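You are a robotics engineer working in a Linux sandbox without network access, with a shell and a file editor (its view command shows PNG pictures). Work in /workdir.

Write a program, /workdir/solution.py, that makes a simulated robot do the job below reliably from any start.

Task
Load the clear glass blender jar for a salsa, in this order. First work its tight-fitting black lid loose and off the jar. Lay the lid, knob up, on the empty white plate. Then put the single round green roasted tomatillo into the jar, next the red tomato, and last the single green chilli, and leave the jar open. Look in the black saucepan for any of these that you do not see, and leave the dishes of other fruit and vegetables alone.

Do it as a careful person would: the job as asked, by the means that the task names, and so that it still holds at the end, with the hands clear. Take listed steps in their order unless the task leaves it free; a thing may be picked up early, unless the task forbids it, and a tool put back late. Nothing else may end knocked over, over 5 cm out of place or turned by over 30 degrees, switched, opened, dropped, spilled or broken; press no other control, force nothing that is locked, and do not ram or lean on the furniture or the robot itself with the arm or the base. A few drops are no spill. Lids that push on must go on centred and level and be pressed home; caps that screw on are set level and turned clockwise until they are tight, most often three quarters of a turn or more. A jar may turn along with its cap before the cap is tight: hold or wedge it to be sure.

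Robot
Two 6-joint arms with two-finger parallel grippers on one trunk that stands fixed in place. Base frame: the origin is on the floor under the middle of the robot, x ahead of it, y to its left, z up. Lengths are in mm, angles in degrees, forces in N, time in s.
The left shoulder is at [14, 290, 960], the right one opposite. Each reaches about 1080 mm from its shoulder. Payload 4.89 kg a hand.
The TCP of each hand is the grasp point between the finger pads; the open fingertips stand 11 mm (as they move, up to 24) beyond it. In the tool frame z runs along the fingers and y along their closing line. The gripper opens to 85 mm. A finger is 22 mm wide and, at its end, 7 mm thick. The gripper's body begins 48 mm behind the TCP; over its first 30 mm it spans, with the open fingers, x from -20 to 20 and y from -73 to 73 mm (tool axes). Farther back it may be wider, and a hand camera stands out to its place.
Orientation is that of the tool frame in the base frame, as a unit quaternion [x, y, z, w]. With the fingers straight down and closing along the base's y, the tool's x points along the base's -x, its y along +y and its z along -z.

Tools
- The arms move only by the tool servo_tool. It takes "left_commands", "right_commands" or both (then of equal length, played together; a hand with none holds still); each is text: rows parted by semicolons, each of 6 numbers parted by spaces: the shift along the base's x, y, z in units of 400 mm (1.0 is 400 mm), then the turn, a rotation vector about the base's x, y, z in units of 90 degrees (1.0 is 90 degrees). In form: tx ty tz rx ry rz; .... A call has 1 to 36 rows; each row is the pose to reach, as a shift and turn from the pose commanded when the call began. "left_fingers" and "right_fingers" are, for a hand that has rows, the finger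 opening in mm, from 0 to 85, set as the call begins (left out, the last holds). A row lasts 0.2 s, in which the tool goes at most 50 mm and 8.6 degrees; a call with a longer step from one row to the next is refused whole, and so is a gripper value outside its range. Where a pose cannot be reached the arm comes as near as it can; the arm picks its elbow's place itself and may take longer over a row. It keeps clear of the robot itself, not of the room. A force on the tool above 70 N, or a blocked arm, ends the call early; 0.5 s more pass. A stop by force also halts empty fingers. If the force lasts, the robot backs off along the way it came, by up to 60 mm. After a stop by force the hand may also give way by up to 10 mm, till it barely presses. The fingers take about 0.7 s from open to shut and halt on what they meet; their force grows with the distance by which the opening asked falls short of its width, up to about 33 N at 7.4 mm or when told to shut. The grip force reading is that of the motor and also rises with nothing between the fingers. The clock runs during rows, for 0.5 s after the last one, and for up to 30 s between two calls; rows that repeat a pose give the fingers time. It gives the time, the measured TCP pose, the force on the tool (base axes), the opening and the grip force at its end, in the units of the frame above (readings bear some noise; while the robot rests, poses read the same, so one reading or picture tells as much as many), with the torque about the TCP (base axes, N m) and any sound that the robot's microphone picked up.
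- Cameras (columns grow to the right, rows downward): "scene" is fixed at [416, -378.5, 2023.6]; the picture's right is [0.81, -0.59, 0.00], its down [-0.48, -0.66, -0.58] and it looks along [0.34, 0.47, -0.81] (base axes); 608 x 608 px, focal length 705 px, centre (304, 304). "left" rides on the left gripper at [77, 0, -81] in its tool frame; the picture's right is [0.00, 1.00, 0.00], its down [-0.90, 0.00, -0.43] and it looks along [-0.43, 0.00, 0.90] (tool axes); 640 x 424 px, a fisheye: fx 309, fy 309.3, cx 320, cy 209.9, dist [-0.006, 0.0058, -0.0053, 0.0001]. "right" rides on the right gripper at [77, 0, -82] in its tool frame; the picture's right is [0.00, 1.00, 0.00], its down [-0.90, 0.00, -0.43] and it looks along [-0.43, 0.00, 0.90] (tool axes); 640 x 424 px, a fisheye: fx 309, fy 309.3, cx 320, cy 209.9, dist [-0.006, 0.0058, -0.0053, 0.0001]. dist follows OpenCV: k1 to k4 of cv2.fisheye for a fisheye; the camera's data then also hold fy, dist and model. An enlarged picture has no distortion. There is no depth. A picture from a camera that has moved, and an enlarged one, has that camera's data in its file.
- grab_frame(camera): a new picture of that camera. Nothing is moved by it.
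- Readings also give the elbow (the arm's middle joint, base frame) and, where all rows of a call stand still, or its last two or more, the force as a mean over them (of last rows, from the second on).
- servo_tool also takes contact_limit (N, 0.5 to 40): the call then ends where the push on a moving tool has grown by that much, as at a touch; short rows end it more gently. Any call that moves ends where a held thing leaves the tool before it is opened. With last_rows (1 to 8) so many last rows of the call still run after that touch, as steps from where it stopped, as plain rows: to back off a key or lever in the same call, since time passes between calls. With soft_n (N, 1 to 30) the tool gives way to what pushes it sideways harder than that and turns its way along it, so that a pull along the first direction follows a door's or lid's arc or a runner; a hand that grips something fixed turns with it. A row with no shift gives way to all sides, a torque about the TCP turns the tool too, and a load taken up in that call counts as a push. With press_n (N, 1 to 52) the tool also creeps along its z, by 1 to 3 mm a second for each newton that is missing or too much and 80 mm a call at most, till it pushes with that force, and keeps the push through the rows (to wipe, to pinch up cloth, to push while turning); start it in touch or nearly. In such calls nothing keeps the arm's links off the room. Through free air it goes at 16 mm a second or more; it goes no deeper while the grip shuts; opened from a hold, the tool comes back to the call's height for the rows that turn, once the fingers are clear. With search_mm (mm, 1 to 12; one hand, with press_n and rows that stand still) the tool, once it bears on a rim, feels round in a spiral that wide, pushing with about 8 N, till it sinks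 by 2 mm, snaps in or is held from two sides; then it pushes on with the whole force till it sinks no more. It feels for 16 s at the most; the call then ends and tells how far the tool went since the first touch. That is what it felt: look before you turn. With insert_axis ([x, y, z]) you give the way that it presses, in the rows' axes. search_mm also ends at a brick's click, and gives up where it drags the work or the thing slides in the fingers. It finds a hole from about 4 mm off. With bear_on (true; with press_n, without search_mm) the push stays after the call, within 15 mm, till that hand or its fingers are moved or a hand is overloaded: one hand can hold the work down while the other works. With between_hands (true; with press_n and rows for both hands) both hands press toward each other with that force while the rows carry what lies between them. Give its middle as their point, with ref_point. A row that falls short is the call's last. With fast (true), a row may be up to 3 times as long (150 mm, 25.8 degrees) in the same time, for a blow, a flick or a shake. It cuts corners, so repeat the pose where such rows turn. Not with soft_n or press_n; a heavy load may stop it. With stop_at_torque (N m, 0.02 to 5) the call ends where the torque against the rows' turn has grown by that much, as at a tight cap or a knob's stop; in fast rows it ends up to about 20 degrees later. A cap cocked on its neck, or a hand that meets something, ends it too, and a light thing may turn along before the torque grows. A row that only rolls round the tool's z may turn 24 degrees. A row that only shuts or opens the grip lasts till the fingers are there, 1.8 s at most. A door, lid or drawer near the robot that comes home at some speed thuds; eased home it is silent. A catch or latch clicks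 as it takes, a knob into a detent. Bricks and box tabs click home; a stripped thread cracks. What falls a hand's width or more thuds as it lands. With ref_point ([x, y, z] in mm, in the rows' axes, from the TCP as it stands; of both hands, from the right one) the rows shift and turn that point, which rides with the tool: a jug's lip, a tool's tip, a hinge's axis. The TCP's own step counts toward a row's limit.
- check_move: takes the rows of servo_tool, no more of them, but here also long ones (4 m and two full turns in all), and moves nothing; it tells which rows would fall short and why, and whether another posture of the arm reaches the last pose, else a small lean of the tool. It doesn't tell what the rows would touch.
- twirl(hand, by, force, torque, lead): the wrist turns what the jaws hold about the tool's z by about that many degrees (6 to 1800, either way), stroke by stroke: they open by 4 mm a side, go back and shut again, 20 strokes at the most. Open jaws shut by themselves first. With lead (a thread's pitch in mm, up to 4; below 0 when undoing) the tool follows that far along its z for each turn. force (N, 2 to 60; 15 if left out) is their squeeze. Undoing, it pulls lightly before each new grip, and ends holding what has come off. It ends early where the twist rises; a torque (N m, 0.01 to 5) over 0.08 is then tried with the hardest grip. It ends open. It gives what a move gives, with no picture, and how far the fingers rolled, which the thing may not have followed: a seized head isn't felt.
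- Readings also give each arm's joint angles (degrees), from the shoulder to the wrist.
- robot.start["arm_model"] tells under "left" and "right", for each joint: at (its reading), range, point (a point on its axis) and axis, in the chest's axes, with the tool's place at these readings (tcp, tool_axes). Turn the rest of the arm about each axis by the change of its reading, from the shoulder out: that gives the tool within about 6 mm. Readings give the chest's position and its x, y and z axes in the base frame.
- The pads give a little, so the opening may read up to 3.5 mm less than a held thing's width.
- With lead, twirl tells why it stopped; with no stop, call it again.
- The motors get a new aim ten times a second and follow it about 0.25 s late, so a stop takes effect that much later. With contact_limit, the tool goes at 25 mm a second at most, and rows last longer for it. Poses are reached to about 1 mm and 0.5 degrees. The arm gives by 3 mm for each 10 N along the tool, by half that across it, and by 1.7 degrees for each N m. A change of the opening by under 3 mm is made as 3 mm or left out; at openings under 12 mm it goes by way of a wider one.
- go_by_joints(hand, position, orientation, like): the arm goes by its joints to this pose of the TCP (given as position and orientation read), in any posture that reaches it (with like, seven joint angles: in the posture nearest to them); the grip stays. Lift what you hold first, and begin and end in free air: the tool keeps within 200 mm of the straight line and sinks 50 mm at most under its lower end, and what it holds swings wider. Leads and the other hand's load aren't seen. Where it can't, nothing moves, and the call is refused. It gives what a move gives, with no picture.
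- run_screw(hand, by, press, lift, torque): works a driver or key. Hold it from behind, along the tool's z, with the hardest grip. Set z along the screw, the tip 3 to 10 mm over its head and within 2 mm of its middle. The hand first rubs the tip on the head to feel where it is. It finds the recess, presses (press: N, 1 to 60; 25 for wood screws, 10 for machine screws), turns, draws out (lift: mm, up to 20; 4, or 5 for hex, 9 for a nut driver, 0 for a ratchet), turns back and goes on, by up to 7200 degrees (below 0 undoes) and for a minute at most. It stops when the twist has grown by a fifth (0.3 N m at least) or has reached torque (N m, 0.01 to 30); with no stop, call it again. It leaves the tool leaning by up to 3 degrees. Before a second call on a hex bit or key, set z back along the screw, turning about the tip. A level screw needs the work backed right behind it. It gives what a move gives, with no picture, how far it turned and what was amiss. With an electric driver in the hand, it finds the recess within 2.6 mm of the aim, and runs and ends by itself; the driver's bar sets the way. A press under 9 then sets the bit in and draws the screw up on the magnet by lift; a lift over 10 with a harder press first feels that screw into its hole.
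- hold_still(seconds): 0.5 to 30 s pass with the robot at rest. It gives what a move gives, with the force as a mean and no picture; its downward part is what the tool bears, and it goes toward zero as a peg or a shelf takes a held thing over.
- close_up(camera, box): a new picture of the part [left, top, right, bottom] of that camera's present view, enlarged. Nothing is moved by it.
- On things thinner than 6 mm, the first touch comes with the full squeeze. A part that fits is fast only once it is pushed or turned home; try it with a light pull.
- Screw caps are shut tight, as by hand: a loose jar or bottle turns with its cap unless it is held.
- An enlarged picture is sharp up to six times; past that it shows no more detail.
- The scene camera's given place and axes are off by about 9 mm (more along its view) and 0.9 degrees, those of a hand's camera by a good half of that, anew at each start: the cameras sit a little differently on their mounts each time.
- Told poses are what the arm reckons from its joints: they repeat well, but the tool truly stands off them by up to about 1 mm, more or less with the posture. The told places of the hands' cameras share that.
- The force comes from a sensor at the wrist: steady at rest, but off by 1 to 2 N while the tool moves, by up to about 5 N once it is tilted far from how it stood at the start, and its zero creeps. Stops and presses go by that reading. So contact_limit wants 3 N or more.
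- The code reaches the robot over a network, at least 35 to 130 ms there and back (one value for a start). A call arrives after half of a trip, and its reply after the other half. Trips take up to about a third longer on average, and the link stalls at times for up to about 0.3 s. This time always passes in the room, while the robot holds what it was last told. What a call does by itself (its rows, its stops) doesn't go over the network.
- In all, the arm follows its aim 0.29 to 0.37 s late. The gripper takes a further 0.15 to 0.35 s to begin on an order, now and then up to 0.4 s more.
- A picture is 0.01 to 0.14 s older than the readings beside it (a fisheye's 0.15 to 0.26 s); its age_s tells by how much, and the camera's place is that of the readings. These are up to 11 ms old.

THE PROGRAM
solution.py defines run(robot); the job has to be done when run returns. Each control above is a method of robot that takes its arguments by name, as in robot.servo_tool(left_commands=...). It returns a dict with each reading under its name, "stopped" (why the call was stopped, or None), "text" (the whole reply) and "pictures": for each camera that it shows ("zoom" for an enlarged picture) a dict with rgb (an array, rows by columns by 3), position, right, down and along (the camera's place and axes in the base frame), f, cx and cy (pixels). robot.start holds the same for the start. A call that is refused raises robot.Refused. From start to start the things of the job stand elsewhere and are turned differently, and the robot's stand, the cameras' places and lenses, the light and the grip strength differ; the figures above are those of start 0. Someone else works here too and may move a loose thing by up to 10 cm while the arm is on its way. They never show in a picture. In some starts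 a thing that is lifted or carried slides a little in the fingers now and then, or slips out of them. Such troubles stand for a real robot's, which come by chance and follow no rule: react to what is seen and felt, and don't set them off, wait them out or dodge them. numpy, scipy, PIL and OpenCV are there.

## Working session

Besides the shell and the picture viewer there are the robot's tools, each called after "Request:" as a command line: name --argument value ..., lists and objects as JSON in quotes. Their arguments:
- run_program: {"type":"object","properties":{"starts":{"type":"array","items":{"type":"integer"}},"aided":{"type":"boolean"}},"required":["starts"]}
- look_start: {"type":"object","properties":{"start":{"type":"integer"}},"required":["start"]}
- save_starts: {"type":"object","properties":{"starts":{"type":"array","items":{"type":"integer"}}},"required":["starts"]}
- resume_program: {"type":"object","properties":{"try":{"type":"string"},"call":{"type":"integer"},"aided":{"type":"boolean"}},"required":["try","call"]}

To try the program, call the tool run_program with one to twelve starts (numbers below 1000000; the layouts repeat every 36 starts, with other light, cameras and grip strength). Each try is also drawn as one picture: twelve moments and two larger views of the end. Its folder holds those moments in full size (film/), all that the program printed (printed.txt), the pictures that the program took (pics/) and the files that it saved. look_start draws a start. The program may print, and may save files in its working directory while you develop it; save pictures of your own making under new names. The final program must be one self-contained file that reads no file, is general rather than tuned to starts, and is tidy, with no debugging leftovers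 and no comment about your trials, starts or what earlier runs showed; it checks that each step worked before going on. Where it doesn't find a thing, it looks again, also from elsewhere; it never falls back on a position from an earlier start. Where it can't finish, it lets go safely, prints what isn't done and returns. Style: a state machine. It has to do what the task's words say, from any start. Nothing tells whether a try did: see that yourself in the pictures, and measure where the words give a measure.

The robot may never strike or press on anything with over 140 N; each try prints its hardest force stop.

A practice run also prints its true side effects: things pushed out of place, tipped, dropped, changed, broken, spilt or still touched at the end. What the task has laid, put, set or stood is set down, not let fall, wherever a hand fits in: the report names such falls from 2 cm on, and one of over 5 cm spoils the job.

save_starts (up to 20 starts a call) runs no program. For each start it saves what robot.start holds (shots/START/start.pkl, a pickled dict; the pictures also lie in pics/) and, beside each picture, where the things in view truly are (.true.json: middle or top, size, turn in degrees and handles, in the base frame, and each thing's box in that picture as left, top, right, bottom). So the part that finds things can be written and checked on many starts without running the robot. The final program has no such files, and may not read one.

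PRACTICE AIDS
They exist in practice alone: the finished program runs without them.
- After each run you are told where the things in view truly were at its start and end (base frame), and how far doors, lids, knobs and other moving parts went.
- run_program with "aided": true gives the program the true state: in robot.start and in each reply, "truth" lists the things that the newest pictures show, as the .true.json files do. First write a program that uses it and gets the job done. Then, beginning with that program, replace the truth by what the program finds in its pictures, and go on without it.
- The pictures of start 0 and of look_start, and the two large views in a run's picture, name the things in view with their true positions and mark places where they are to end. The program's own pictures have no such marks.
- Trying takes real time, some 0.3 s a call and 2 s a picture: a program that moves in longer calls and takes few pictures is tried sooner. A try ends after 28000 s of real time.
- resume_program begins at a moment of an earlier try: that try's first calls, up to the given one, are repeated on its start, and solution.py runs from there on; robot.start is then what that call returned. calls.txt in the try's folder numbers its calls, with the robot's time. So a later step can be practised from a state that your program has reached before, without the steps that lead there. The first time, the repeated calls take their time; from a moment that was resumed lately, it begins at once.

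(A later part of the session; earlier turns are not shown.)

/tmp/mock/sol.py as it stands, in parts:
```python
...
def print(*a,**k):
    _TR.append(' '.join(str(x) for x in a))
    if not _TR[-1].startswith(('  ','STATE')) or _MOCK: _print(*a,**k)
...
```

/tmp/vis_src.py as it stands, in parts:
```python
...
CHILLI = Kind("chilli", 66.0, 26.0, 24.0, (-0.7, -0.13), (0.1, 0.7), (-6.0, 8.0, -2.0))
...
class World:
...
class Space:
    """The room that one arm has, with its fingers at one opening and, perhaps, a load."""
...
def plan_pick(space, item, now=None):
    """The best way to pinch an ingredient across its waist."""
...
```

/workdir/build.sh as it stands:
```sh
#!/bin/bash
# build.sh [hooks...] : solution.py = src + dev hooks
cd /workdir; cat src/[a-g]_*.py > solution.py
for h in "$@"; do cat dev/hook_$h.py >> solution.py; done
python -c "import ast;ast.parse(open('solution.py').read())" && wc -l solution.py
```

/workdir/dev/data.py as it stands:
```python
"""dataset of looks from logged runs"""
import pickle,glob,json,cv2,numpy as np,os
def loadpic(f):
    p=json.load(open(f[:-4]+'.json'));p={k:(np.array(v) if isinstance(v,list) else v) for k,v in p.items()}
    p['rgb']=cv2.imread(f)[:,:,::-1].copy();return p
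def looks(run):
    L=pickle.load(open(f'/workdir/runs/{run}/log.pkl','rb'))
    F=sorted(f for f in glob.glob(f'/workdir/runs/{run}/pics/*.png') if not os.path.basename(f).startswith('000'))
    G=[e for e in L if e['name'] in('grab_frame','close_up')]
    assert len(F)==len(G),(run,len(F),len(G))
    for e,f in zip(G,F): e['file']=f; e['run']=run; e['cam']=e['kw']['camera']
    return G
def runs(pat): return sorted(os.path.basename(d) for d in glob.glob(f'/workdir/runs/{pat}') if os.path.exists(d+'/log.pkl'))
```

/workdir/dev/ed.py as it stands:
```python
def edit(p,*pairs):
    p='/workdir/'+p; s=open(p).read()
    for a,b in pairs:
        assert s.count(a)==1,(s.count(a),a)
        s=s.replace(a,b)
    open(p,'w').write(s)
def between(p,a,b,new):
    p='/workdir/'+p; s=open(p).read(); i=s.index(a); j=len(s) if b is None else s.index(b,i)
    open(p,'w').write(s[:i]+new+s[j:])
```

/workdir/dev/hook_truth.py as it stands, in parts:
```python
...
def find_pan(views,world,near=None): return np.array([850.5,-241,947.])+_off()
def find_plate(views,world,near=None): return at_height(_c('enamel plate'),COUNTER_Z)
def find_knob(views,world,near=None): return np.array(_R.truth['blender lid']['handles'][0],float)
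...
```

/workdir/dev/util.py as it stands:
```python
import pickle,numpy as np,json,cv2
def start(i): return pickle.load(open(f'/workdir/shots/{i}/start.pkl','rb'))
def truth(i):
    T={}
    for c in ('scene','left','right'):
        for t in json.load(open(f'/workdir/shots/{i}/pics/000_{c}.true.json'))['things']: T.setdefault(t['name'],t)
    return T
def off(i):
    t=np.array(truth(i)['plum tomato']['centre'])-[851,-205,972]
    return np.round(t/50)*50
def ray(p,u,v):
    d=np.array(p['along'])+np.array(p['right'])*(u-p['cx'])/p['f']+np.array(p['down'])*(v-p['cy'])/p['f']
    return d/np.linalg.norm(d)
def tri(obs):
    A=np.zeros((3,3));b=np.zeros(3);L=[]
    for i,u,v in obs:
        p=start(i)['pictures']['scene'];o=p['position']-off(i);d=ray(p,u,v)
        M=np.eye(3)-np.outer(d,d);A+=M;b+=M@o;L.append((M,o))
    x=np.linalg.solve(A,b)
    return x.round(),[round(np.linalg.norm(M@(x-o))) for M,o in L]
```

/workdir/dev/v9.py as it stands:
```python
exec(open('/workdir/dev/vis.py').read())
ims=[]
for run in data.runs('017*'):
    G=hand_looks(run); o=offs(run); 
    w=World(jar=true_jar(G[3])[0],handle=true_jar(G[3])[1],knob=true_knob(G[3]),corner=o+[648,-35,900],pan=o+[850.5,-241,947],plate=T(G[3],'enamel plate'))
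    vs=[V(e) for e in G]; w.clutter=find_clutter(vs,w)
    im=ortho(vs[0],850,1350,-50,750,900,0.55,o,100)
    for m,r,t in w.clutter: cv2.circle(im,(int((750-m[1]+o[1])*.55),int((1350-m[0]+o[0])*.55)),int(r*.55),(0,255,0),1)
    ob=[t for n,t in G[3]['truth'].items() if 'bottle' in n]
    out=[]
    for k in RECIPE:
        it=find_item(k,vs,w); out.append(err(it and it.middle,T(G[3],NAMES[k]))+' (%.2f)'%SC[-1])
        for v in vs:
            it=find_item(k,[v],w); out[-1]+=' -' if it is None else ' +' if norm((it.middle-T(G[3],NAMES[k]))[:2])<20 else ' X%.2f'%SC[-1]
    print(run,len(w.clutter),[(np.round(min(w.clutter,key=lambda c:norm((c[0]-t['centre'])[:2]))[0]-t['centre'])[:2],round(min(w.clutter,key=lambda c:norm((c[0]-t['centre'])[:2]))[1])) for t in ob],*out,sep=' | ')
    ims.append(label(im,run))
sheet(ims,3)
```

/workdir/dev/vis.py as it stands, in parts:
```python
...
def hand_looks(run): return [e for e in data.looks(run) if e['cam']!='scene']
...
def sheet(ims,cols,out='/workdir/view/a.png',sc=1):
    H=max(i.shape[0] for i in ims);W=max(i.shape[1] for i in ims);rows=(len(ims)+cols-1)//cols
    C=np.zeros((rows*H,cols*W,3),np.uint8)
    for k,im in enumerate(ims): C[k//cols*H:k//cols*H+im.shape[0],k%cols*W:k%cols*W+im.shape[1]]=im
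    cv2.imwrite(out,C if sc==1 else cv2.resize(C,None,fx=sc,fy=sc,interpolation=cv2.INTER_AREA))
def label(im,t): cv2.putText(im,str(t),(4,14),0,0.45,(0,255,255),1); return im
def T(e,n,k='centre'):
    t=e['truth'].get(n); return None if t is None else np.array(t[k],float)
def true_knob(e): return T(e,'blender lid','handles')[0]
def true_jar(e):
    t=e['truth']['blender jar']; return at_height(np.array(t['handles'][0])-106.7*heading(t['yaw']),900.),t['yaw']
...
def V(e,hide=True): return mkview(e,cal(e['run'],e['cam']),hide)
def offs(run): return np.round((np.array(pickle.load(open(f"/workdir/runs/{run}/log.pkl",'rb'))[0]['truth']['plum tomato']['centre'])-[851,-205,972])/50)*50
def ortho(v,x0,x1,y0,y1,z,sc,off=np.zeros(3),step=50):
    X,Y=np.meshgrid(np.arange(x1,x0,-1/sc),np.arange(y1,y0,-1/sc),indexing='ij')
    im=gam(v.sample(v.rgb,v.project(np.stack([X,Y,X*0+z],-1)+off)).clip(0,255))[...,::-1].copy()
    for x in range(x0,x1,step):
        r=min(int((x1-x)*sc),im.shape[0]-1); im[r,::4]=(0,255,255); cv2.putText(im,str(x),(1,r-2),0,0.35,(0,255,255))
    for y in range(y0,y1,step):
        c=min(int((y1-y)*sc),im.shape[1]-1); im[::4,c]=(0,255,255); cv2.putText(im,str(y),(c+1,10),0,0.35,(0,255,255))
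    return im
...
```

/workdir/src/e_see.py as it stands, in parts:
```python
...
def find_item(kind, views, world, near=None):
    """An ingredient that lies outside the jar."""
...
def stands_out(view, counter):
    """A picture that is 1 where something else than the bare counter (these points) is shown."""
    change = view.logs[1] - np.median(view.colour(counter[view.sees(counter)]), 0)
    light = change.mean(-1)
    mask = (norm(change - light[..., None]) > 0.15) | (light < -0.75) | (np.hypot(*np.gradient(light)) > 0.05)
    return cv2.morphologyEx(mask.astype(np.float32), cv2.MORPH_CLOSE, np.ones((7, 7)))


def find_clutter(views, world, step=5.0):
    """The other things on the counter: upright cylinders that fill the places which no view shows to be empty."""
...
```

View /workdir/view/a.png

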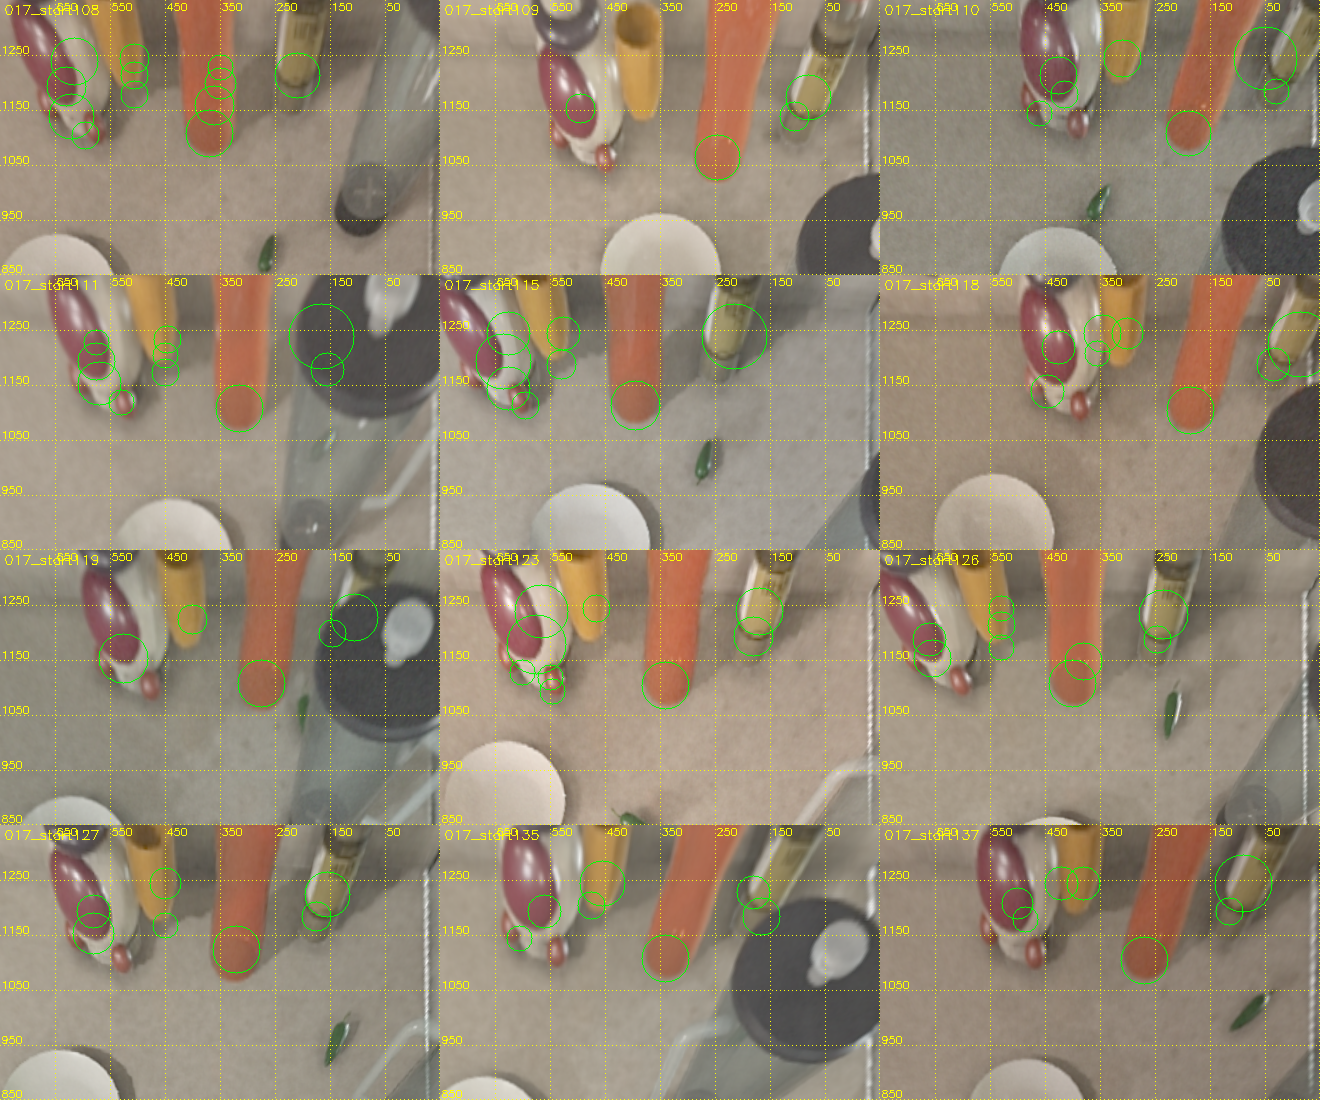

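```bash
cd /workdir && python - <<'E'
exec(open('dev/ed.py').read())
edit('src/e_see.py',('''    return cv2.morphologyEx(mask.astype(np.float32), cv2.MORPH_CLOSE, np.ones((7, 7)))
''','''    mask = cv2.morphologyEx(mask.astype(np.uint8), cv2.MORPH_CLOSE, np.ones((9, 9)))
    _, patches, sizes, _ = cv2.connectedComponentsWithStats(1 - mask)
    return np.maximum(mask, sizes[patches, cv2.CC_STAT_AREA] < 1500).astype(np.float32)
'''),("np.hypot(*np.gradient(light)) > 0.05","np.hypot(*np.gradient(light)) > 0.04"))
E
python dev/v9.py | cut -c1-20 | paste -s
```

```text
017_start108 | 15 | 	017_start109 | 13 | 	017_start110 | 10 | 	017_start111 | 15 | 	017_start115 | 12 | 	017_start118 | 10 | 	017_start119 | 8 | [	017_start123 | 12 | 	017_start126 | 12 | 	017_start127 | 13 | 	017_start135 | 11 | 	017_start137 | 17 | 
```

View /workdir/view/a.png

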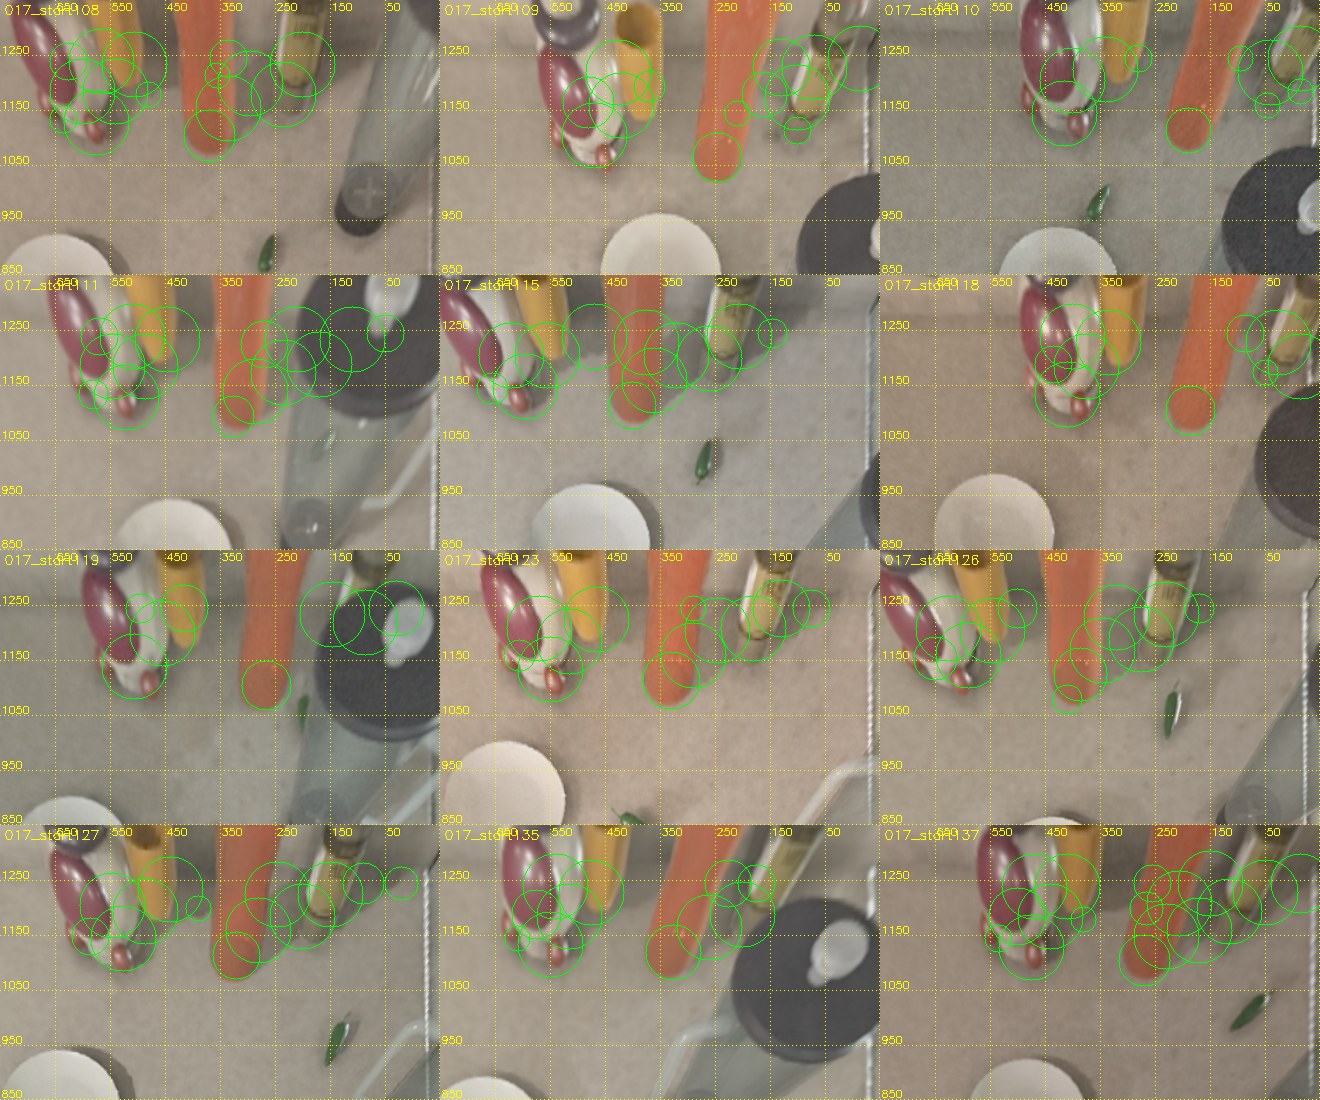

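```bash
cd /workdir && python - <<'E'
exec(open('dev/ed.py').read())
edit('src/e_see.py',("np.ones((9, 9))","np.ones((7, 7))"))
E
cat > /tmp/t.py <<'E'
exec(open('/workdir/dev/vis.py').read())
ims=[]
for run in data.runs('017*'):
    G=hand_looks(run); o=offs(run); 
    w=World(jar=true_jar(G[3])[0],handle=true_jar(G[3])[1],knob=true_knob(G[3]),corner=o+[648,-35,900],pan=o+[850.5,-241,947],plate=T(G[3],'enamel plate'))
    vs=[V(e) for e in G]; cl=find_clutter(vs,w); it=find_item(CHILLI,vs,w); w.items={CHILLI:it}
    im=ortho(vs[0],950,1350,-50,750,900,0.45,o,100)
    for m,r,t in cl: cv2.circle(im,(int((750-m[1]+o[1])*.45),int((1350-m[0]+o[0])*.45)),int(r*.45),(0,255,0),1)
    ims.append(label(im,run)); out=[]
    for ww in (w,replace(w,clutter=cl),replace(w,jar=None,knob=None),replace(w,jar=None,knob=None,clutter=cl)):
        r=plan_pick(Space(ww,'left',85),it); out.append(r and round(float(r.score),1))
    print(run,len(cl),out)
sheet(ims,4)
E
python /tmp/t.py
```

```text
017_start108 16 [14.0, 14.0, 14.0, 14.0]
017_start109 12 [6.8, 6.8, 13.6, 13.6]
017_start110 8 [13.1, 13.1, 13.1, 13.1]
017_start111 17 [None, None, 3.9, 3.9]
017_start115 11 [13.6, 13.6, 13.6, 13.6]
017_start118 11 [-15.3, -15.3, -15.3, -15.3]
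017_start119 8 [-22.1, None, 11.1, 2.5]
017_start123 12 [14.0, 14.0, 14.0, 14.0]
017_start126 10 [12.4, 12.4, 12.4, 12.4]
017_start127 12 [11.9, 11.9, 13.6, 13.6]
017_start135 9 [-13.5, -13.5, 11.6, 11.6]
017_start137 13 [10.8, 10.8, 10.8, 10.8]
```

View /workdir/view/a.png

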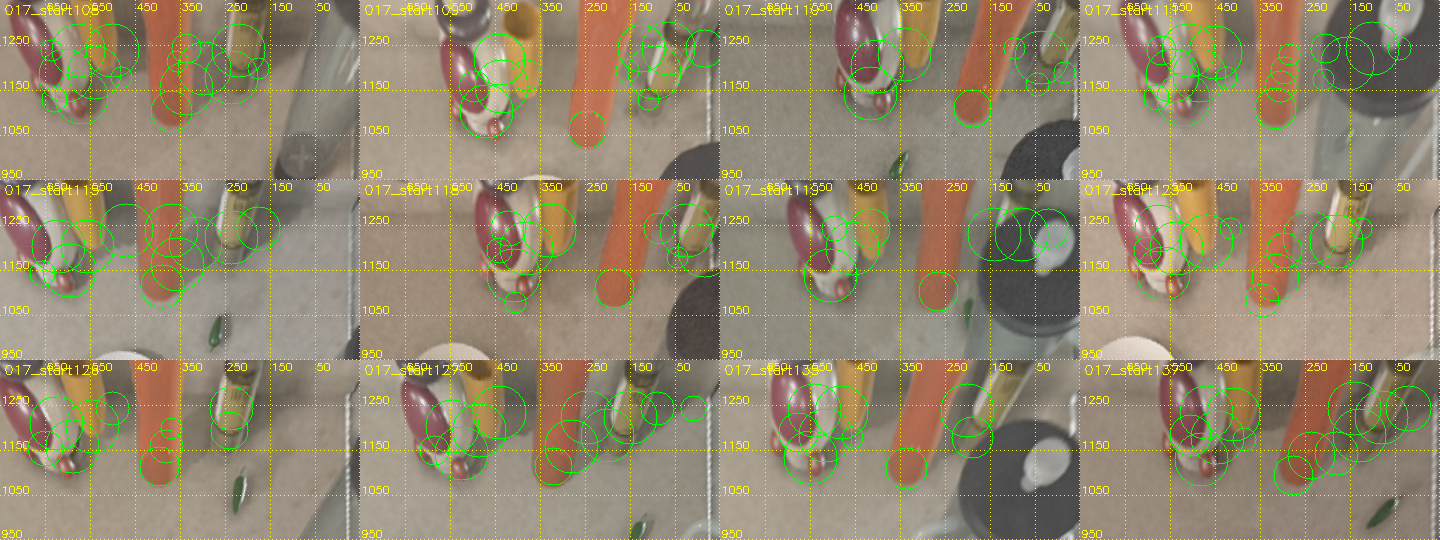

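```bash
cd /workdir && cat > dev/mockall.sh <<'E'
#!/bin/bash
cd /workdir; A=(${@:-$(seq 0 35)}); a=(); b=(); for i in "${!A[@]}"; do if ((i%2)); then a+=(${A[$i]}); else b+=(${A[$i]}); fi; done
(timeout 560 python dev/mock.py ${b[@]} > /tmp/o0 2>&1 & ([ ${#a[@]} -gt 0 ] && timeout 560 python dev/mock.py ${a[@]} || true) > /tmp/o1 2>&1; wait)
cat /tmp/o0 /tmp/o1 | sed 's/calibrate survey //; s/pick deliver peek/PDP/g; s/The jar is loaded and open. . END//; s/ check survey//; s/pull_lid lay_lid/LID/' | paste - - | sort -n | cut -c1-330
E
chmod +x dev/mockall.sh; dev/mockall.sh 0 6 20 35 3 11 && ./build.sh log && python -m pyflakes solution.py 2>&1 | head
```

```text
0 turn_jar turn_jar LID turn_back turn_back PDP pick deliver set_down PDP PDP	     /  clock 280 calls 145 cpu 8 troubles 0
3 slide_jar pick set_down slide_jar LID PDP PDP PDP	     /  clock 257 calls 130 cpu 10 troubles 0
6 turn_jar LID turn_back pick deliver set_down PDP pick deliver set_down PDP PDP	     /  clock 281 calls 142 cpu 13 troubles 0
11 slide_jar pick set_down slide_jar LID PDP PDP PDP	     /  clock 246 calls 129 cpu 15 troubles 0
20 turn_jar LID turn_back PDP PDP PDP	     /  clock 228 calls 116 cpu 15 troubles 0
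35 LID PDP PDP PDP	     /  clock 187 calls 97 cpu 6 troubles 0
1928 solution.py
python3.13: No module named pyflakes
```

Request:
run_program --starts '[36,37,38,39,40,42,46,47]' --aided true

```text
start 36: the program ran to its end; ended at 222 s after 118 calls; force stops 0; side effects: none; picture: runs/018_start36/film.png
truly, at the start (base frame, mm): blender jar middle [1046.0, 93.0, 1017.0], turned -13.0 degrees; blender lid middle [1022.0, 99.0, 1150.0], turned -13.0 degrees; enamel plate middle [849.0, 638.0, 911.0], turned 47.0 degrees; roasted tomatillo middle [939.0, -285.0, 964.0], turned -93.0 degrees; plum tomato middle [901.0, -205.0, 972.0], turned -95.0 degrees; jalapeno chilli middle [936.0, 270.0, 911.0], turned -8.0 degrees
truly, at the end (base frame, mm): blender jar middle [1040.0, 96.0, 1017.0], turned -7.0 degrees; blender lid middle [849.0, 638.0, 927.0], turned -37.0 degrees; enamel plate middle [849.0, 638.0, 911.0], turned 47.0 degrees; roasted tomatillo middle [999.0, 111.0, 937.0], turned -8.0 degrees; plum tomato middle [901.0, -205.0, 972.0], turned -95.0 degrees; jalapeno chilli middle [936.0, 270.0, 911.0], turned -8.0 degrees; blender rotor middle [1016.0, 99.0, 928.0], turned to 0.1 degrees (shut 0.0, open 360.0); lid middle [1215.0, 229.0, 1089.0], turned -70.0 degrees; lid middle [1160.0, 374.0, 1168.0], turned 180.0 degrees; herb jar middle [1215.0, 229.0, 1004.0], turned -70.0 degrees; seasoning sauce bottle middle [1285.0, 203.0, 1050.0], turned -80.0 degrees; water bottle middle [1160.0, 374.0, 1040.0], turned 180.0 degrees; saucepan middle [953.0, -308.0, 1005.0], turned -52.0 degrees
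truly, parts that move: blender rotor turns from 0 (shut) to 360 (open) degrees: -0 at the start, -0 to 0.1 on the way, 0.1 at the end; pot drawer slides from 0 (shut) to 350 (open) mm: 0 at the start, 0 to 0 on the way, 0 at the end; oven knob turns from 0 (shut) to 240 (open) degrees: 0 at the start, 0 to 0 on the way, 0 at the end; oven light button slides from 0 (shut) to 4 (open) mm: -0 at the start, -0 to -0 on the way, -0 at the end; pan drawer slides from 0 (shut) to 350 (open) mm: 0 at the start, 0 to 0 on the way, 0 at the end; front left burner knob turns from 0 (shut) to 160 (open) degrees: 0 at the start, 0 to 0 on the way, 0 at the end; back left burner knob turns from 0 (shut) to 160 (open) degrees: 0 at the start, 0 to 0 on the way, 0 at the end; centre burner knob turns from 0 (shut) to 160 (open) degrees: 0 at the start, 0 to 0 on the way, 0 at the end
Could not turn the jar back: its place is not steady.
END clock 222 calls 118 cpu 18 troubles 1

start 37: the program ran to its end; ended at 113 s after 60 calls; force stops 0; side effects: none; picture: runs/018_start37/film.png
truly, at the start (base frame, mm): blender jar middle [710.0, 115.0, 1017.0], turned -87.0 degrees; blender lid middle [709.0, 139.0, 1150.0], turned -87.0 degrees; enamel plate middle [845.0, 348.0, 911.0], turned 84.0 degrees; roasted tomatillo middle [889.0, -285.0, 964.0], turned -93.0 degrees; plum tomato middle [851.0, -205.0, 972.0], turned -95.0 degrees; jalapeno chilli middle [870.0, 38.0, 911.0], turned 110.0 degrees
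truly, at the end (base frame, mm): blender jar middle [711.0, 114.0, 1017.0], turned -87.0 degrees; blender lid middle [846.0, 348.0, 927.0], turned -96.0 degrees; enamel plate middle [845.0, 348.0, 911.0], turned 84.0 degrees; roasted tomatillo middle [688.0, 146.0, 938.0], turned -127.0 degrees; plum tomato middle [851.0, -205.0, 972.0], turned -95.0 degrees; jalapeno chilli middle [870.0, 38.0, 911.0], turned 110.0 degrees; blender rotor middle [709.0, 138.0, 928.0], turned to -0.2 degrees (shut 0.0, open 360.0); lid middle [1066.0, 245.0, 1168.0], turned 180.0 degrees
truly, parts that move: blender rotor turns from 0 (shut) to 360 (open) degrees: -0 at the start, -0.2 to -0 on the way, -0.2 at the end; oven knob turns from 0 (shut) to 240 (open) degrees: 0 at the start, 0 to 0 on the way, 0 at the end; oven light button slides from 0 (shut) to 4 (open) mm: -0 at the start, -0 to -0 on the way, -0 at the end; front left burner knob turns from 0 (shut) to 160 (open) degrees: 0 at the start, 0 to 0 on the way, 0 at the end; pot drawer slides from 0 (shut) to 350 (open) mm: 0 at the start, 0 to 0 on the way, 0 at the end; pan drawer slides from 0 (shut) to 350 (open) mm: 0 at the start, 0 to 0 on the way, 0 at the end; back left burner knob turns from 0 (shut) to 160 (open) degrees: 0 at the start, 0 to 0 on the way, 0 at the end; centre burner knob turns from 0 (shut) to 160 (open) degrees: 0 at the start, 0 to 0 on the way, 0 at the end
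END clock 112 calls 60 cpu 19 troubles 0

start 38: the program ran to its end; ended at 161 s after 81 calls; force stops 0; side effects: none; picture: runs/018_start38/film.png
truly, at the start (base frame, mm): blender jar middle [746.0, 113.0, 1017.0], turned -38.0 degrees; blender lid middle [727.0, 128.0, 1150.0], turned -38.0 degrees; enamel plate middle [809.0, 379.0, 911.0], turned -92.0 degrees; roasted tomatillo middle [889.0, -335.0, 964.0], turned -93.0 degrees; plum tomato middle [851.0, -255.0, 972.0], turned -95.0 degrees; jalapeno chilli middle [969.0, 308.0, 911.0], turned -22.0 degrees
truly, at the end (base frame, mm): blender jar middle [749.0, 112.0, 1017.0], turned -35.0 degrees; blender lid middle [819.0, 384.0, 930.0], turned -89.0 degrees; enamel plate middle [809.0, 379.0, 911.0], turned -92.0 degrees; roasted tomatillo middle [715.0, 109.0, 936.0], turned -30.0 degrees; plum tomato middle [851.0, -255.0, 972.0], turned -95.0 degrees; jalapeno chilli middle [969.0, 308.0, 911.0], turned -22.0 degrees; blender rotor middle [730.0, 126.0, 928.0], turned to -1.5 degrees (shut 0.0, open 360.0); lid middle [1110.0, 148.0, 1168.0], turned 180.0 degrees; water bottle middle [1110.0, 148.0, 1040.0], turned 180.0 degrees
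truly, parts that move: blender rotor turns from 0 (shut) to 360 (open) degrees: -0 at the start, -1.5 to -0 on the way, -1.5 at the end; pot drawer slides from 0 (shut) to 350 (open) mm: 0 at the start, 0 to 0 on the way, 0 at the end; oven knob turns from 0 (shut) to 240 (open) degrees: 0 at the start, 0 to 0 on the way, 0 at the end; oven light button slides from 0 (shut) to 4 (open) mm: -0 at the start, -0 to -0 on the way, -0 at the end; pan drawer slides from 0 (shut) to 350 (open) mm: 0 at the start, 0 to 0 on the way, 0 at the end; front left burner knob turns from 0 (shut) to 160 (open) degrees: 0 at the start, 0 to 0 on the way, 0 at the end; back left burner knob turns from 0 (shut) to 160 (open) degrees: 0 at the start, 0 to 0 on the way, 0 at the end; centre burner knob turns from 0 (shut) to 160 (open) degrees: 0 at the start, 0 to 0 on the way, 0 at the end
END clock 161 calls 81 cpu 24 troubles 0

start 39: the program ran to its end; ended at 205 s after 99 calls; force stops 0; side effects: none; picture: runs/018_start39/film.png
truly, at the start (base frame, mm): blender jar middle [914.0, 178.0, 1017.0], turned -93.0 degrees; blender lid middle [915.0, 202.0, 1150.0], turned -93.0 degrees; enamel plate middle [868.0, 440.0, 911.0], turned 152.0 degrees; roasted tomatillo middle [939.0, -285.0, 964.0], turned -93.0 degrees; plum tomato middle [901.0, -205.0, 972.0], turned -95.0 degrees; jalapeno chilli middle [1088.0, 172.0, 911.0], turned -29.0 degrees
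truly, at the end (base frame, mm): blender jar middle [915.0, 177.0, 1017.0], turned -93.0 degrees; blender lid middle [874.0, 445.0, 930.0], turned -33.0 degrees; enamel plate middle [869.0, 440.0, 911.0], turned 152.0 degrees; roasted tomatillo middle [914.0, 224.0, 935.0], turned -25.0 degrees; plum tomato middle [901.0, -205.0, 972.0], turned -95.0 degrees; jalapeno chilli middle [765.0, 634.0, 911.0], turned -38.0 degrees; blender rotor middle [917.0, 201.0, 928.0], turned to 1.1 degrees (shut 0.0, open 360.0); lid middle [1160.0, 325.0, 1168.0], turned 180.0 degrees; lid middle [1215.0, 180.0, 1089.0], turned -70.0 degrees; water bottle middle [1160.0, 325.0, 1040.0], turned 180.0 degrees; herb jar middle [1215.0, 180.0, 1004.0], turned -70.0 degrees; seasoning sauce bottle middle [1285.0, 154.0, 1050.0], turned -80.0 degrees; pot drawer middle [904.0, 192.0, 750.0], slid to 0.0 (shut 0.0, open 350.0)
truly, parts that move: blender rotor turns from 0 (shut) to 360 (open) degrees: -0 at the start, -0 to 1.1 on the way, 1.1 at the end; pot drawer slides from 0 (shut) to 350 (open) mm: 0 at the start, 0 to 0 on the way, 0 at the end; pan drawer slides from 0 (shut) to 350 (open) mm: 0 at the start, 0 to 0 on the way, 0 at the end; oven knob turns from 0 (shut) to 240 (open) degrees: 0 at the start, 0 to 0 on the way, 0 at the end; oven light button slides from 0 (shut) to 4 (open) mm: -0 at the start, -0 to -0 on the way, -0 at the end; front left burner knob turns from 0 (shut) to 160 (open) degrees: 0 at the start, 0 to 0 on the way, 0 at the end; back left burner knob turns from 0 (shut) to 160 (open) degrees: 0 at the start, 0 to 0 on the way, 0 at the end
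END clock 204 calls 99 cpu 17 troubles 0

start 40: the program ran to its end; ended at 169 s after 85 calls; force stops 0; side effects: none; picture: runs/018_start40/film.png
truly, at the start (base frame, mm): blender jar middle [878.0, 292.0, 1017.0], turned -13.0 degrees; blender lid middle [854.0, 298.0, 1150.0], turned -13.0 degrees; enamel plate middle [765.0, 709.0, 911.0], turned -152.0 degrees; roasted tomatillo middle [889.0, -285.0, 964.0], turned -93.0 degrees; plum tomato middle [851.0, -205.0, 972.0], turned -95.0 degrees; jalapeno chilli middle [994.0, 487.0, 911.0], turned -88.0 degrees
truly, at the end (base frame, mm): blender jar middle [922.0, 262.0, 1017.0], turned -7.0 degrees; blender lid middle [764.0, 711.0, 927.0], turned -31.0 degrees; enamel plate middle [765.0, 709.0, 911.0], turned -152.0 degrees; roasted tomatillo middle [878.0, 256.0, 937.0], turned -82.0 degrees; plum tomato middle [851.0, -205.0, 972.0], turned -95.0 degrees; jalapeno chilli middle [994.0, 487.0, 911.0], turned -88.0 degrees; blender rotor middle [898.0, 265.0, 928.0], turned to 0.0 degrees (shut 0.0, open 360.0); lid middle [1110.0, 400.0, 1168.0], turned 180.0 degrees; lid middle [1165.0, 255.0, 1089.0], turned -70.0 degrees; water bottle middle [1110.0, 400.0, 1040.0], turned 180.0 degrees; herb jar middle [1165.0, 255.0, 1004.0], turned -70.0 degrees; seasoning sauce bottle middle [1235.0, 229.0, 1050.0], turned -80.0 degrees; pot drawer middle [854.0, 192.0, 750.0], slid to 0.0 (shut 0.0, open 350.0)
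truly, parts that move: blender rotor turns from 0 (shut) to 360 (open) degrees: -0 at the start, -0 to -0 on the way, 0 at the end; pot drawer slides from 0 (shut) to 350 (open) mm: 0 at the start, 0 to 0 on the way, 0 at the end; oven knob turns from 0 (shut) to 240 (open) degrees: 0 at the start, 0 to 0 on the way, 0 at the end; pan drawer slides from 0 (shut) to 350 (open) mm: 0 at the start, 0 to 0 on the way, 0 at the end; oven light button slides from 0 (shut) to 4 (open) mm: -0 at the start, -0 to -0 on the way, -0 at the end; front left burner knob turns from 0 (shut) to 160 (open) degrees: 0 at the start, 0 to 0 on the way, 0 at the end; back left burner knob turns from 0 (shut) to 160 (open) degrees: 0 at the start, 0 to 0 on the way, 0 at the end; centre burner knob turns from 0 (shut) to 160 (open) degrees: 0 at the start, 0 to 0 on the way, 0 at the end
END clock 169 calls 85 cpu 19 troubles 0

start 42: the program ran to its end; ended at 188 s after 99 calls; force stops 0; side effects: none; picture: runs/018_start42/film.png
truly, at the start (base frame, mm): blender jar middle [1003.0, 177.0, 1017.0], turned -12.0 degrees; blender lid middle [979.0, 182.0, 1150.0], turned -12.0 degrees; enamel plate middle [823.0, 550.0, 911.0], turned -70.0 degrees; roasted tomatillo middle [939.0, -285.0, 964.0], turned -93.0 degrees; plum tomato middle [901.0, -205.0, 972.0], turned -95.0 degrees; jalapeno chilli middle [959.0, 320.0, 911.0], turned -94.0 degrees
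truly, at the end (base frame, mm): blender jar middle [1012.0, 165.0, 1017.0], turned -7.0 degrees; blender lid middle [823.0, 549.0, 927.0], turned -34.0 degrees; enamel plate middle [823.0, 549.0, 911.0], turned -70.0 degrees; roasted tomatillo middle [1000.0, 148.0, 935.0], turned 169.0 degrees; plum tomato middle [901.0, -205.0, 972.0], turned -95.0 degrees; jalapeno chilli middle [959.0, 320.0, 911.0], turned -94.0 degrees; lid middle [1215.0, 217.0, 1089.0], turned -70.0 degrees; lid middle [1160.0, 362.0, 1168.0], turned 180.0 degrees; blender rotor middle [988.0, 168.0, 928.0], turned to -0.0 degrees (shut 0.0, open 360.0); herb jar middle [1215.0, 217.0, 1004.0], turned -70.0 degrees; water bottle middle [1160.0, 362.0, 1040.0], turned 180.0 degrees; seasoning sauce bottle middle [1285.0, 191.0, 1050.0], turned -80.0 degrees
truly, parts that move: blender rotor turns from 0 (shut) to 360 (open) degrees: -0 at the start, -0 to -0 on the way, -0 at the end; pot drawer slides from 0 (shut) to 350 (open) mm: 0 at the start, 0 to 0 on the way, 0 at the end; oven knob turns from 0 (shut) to 240 (open) degrees: 0 at the start, 0 to 0 on the way, 0 at the end; oven light button slides from 0 (shut) to 4 (open) mm: -0 at the start, -0 to -0 on the way, -0 at the end; pan drawer slides from 0 (shut) to 350 (open) mm: 0 at the start, 0 to 0 on the way, 0 at the end; front left burner knob turns from 0 (shut) to 160 (open) degrees: 0 at the start, 0 to 0 on the way, 0 at the end; back left burner knob turns from 0 (shut) to 160 (open) degrees: 0 at the start, 0 to 0 on the way, 0 at the end; centre burner knob turns from 0 (shut) to 160 (open) degrees: 0 at the start, 0 to 0 on the way, 0 at the end
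Could not turn the jar back: its place is not steady.
END clock 188 calls 99 cpu 20 troubles 1

start 46: the program ran to its end; ended at 117 s after 61 calls; force stops 0; side effects: none; picture: runs/018_start46/film.png
truly, at the start (base frame, mm): blender jar middle [753.0, 122.0, 1017.0], turned 176.0 degrees; blender lid middle [777.0, 120.0, 1150.0], turned 176.0 degrees; enamel plate middle [865.0, 536.0, 911.0], turned -66.0 degrees; roasted tomatillo middle [889.0, -285.0, 964.0], turned -93.0 degrees; plum tomato middle [851.0, -205.0, 972.0], turned -95.0 degrees; jalapeno chilli middle [1015.0, 31.0, 911.0], turned -102.0 degrees
truly, at the end (base frame, mm): blender jar middle [753.0, 120.0, 1017.0], turned 175.0 degrees; blender lid middle [867.0, 535.0, 927.0], turned -176.0 degrees; enamel plate middle [865.0, 536.0, 911.0], turned -66.0 degrees; roasted tomatillo middle [762.0, 131.0, 938.0], turned -59.0 degrees; plum tomato middle [851.0, -205.0, 972.0], turned -95.0 degrees; jalapeno chilli middle [1015.0, 31.0, 911.0], turned -102.0 degrees; blender rotor middle [777.0, 118.0, 928.0], turned to 0.0 degrees (shut 0.0, open 360.0); lid middle [1110.0, 186.0, 1168.0], turned 180.0 degrees; water bottle middle [1110.0, 186.0, 1040.0], turned 180.0 degrees; lid middle [1165.0, 41.0, 1089.0], turned -70.0 degrees
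truly, parts that move: blender rotor turns from 0 (shut) to 360 (open) degrees: -0 at the start, -0 to -0 on the way, 0 at the end; oven knob turns from 0 (shut) to 240 (open) degrees: 0 at the start, 0 to 0 on the way, 0 at the end; pot drawer slides from 0 (shut) to 350 (open) mm: 0 at the start, 0 to 0 on the way, 0 at the end; oven light button slides from 0 (shut) to 4 (open) mm: -0 at the start, -0 to -0 on the way, -0 at the end; pan drawer slides from 0 (shut) to 350 (open) mm: 0 at the start, 0 to 0 on the way, 0 at the end; front left burner knob turns from 0 (shut) to 160 (open) degrees: 0 at the start, 0 to 0 on the way, 0 at the end
END clock 116 calls 61 cpu 20 troubles 0

start 47: the program ran to its end; ended at 212 s after 104 calls; force stops 0; side effects: none; picture: runs/018_start47/film.png
truly, at the start (base frame, mm): blender jar middle [834.0, 163.0, 1017.0], turned -126.0 degrees; blender lid middle [848.0, 183.0, 1150.0], turned -126.0 degrees; enamel plate middle [786.0, 616.0, 911.0], turned 158.0 degrees; roasted tomatillo middle [889.0, -285.0, 964.0], turned -93.0 degrees; plum tomato middle [851.0, -205.0, 972.0], turned -95.0 degrees; jalapeno chilli middle [1041.0, 200.0, 911.0], turned -166.0 degrees
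truly, at the end (base frame, mm): blender jar middle [841.0, 168.0, 1017.0], turned -127.0 degrees; blender lid middle [793.0, 614.0, 929.0], turned -57.0 degrees; enamel plate middle [786.0, 616.0, 911.0], turned 158.0 degrees; roasted tomatillo middle [852.0, 207.0, 935.0], turned -5.0 degrees; plum tomato middle [851.0, -205.0, 972.0], turned -95.0 degrees; jalapeno chilli middle [820.0, 345.0, 911.0], turned -123.0 degrees; blender rotor middle [855.0, 187.0, 928.0], turned to -0.0 degrees (shut 0.0, open 360.0); lid middle [1110.0, 280.0, 1168.0], turned 180.0 degrees; water bottle middle [1110.0, 280.0, 1040.0], turned 180.0 degrees; lid middle [1165.0, 135.0, 1089.0], turned -70.0 degrees; herb jar middle [1165.0, 135.0, 1004.0], turned -70.0 degrees; pot drawer middle [854.0, 192.0, 750.0], slid to 0.0 (shut 0.0, open 350.0)
truly, parts that move: blender rotor turns from 0 (shut) to 360 (open) degrees: -0 at the start, -0 to -0 on the way, -0 at the end; pot drawer slides from 0 (shut) to 350 (open) mm: 0 at the start, 0 to 0 on the way, 0 at the end; pan drawer slides from 0 (shut) to 350 (open) mm: 0 at the start, 0 to 0 on the way, 0 at the end; oven knob turns from 0 (shut) to 240 (open) degrees: 0 at the start, 0 to 0 on the way, 0 at the end; oven light button slides from 0 (shut) to 4 (open) mm: -0 at the start, -0 to -0 on the way, -0 at the end; front left burner knob turns from 0 (shut) to 160 (open) degrees: 0 at the start, 0 to 0 on the way, 0 at the end
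END clock 212 calls 104 cpu 26 troubles 0
```

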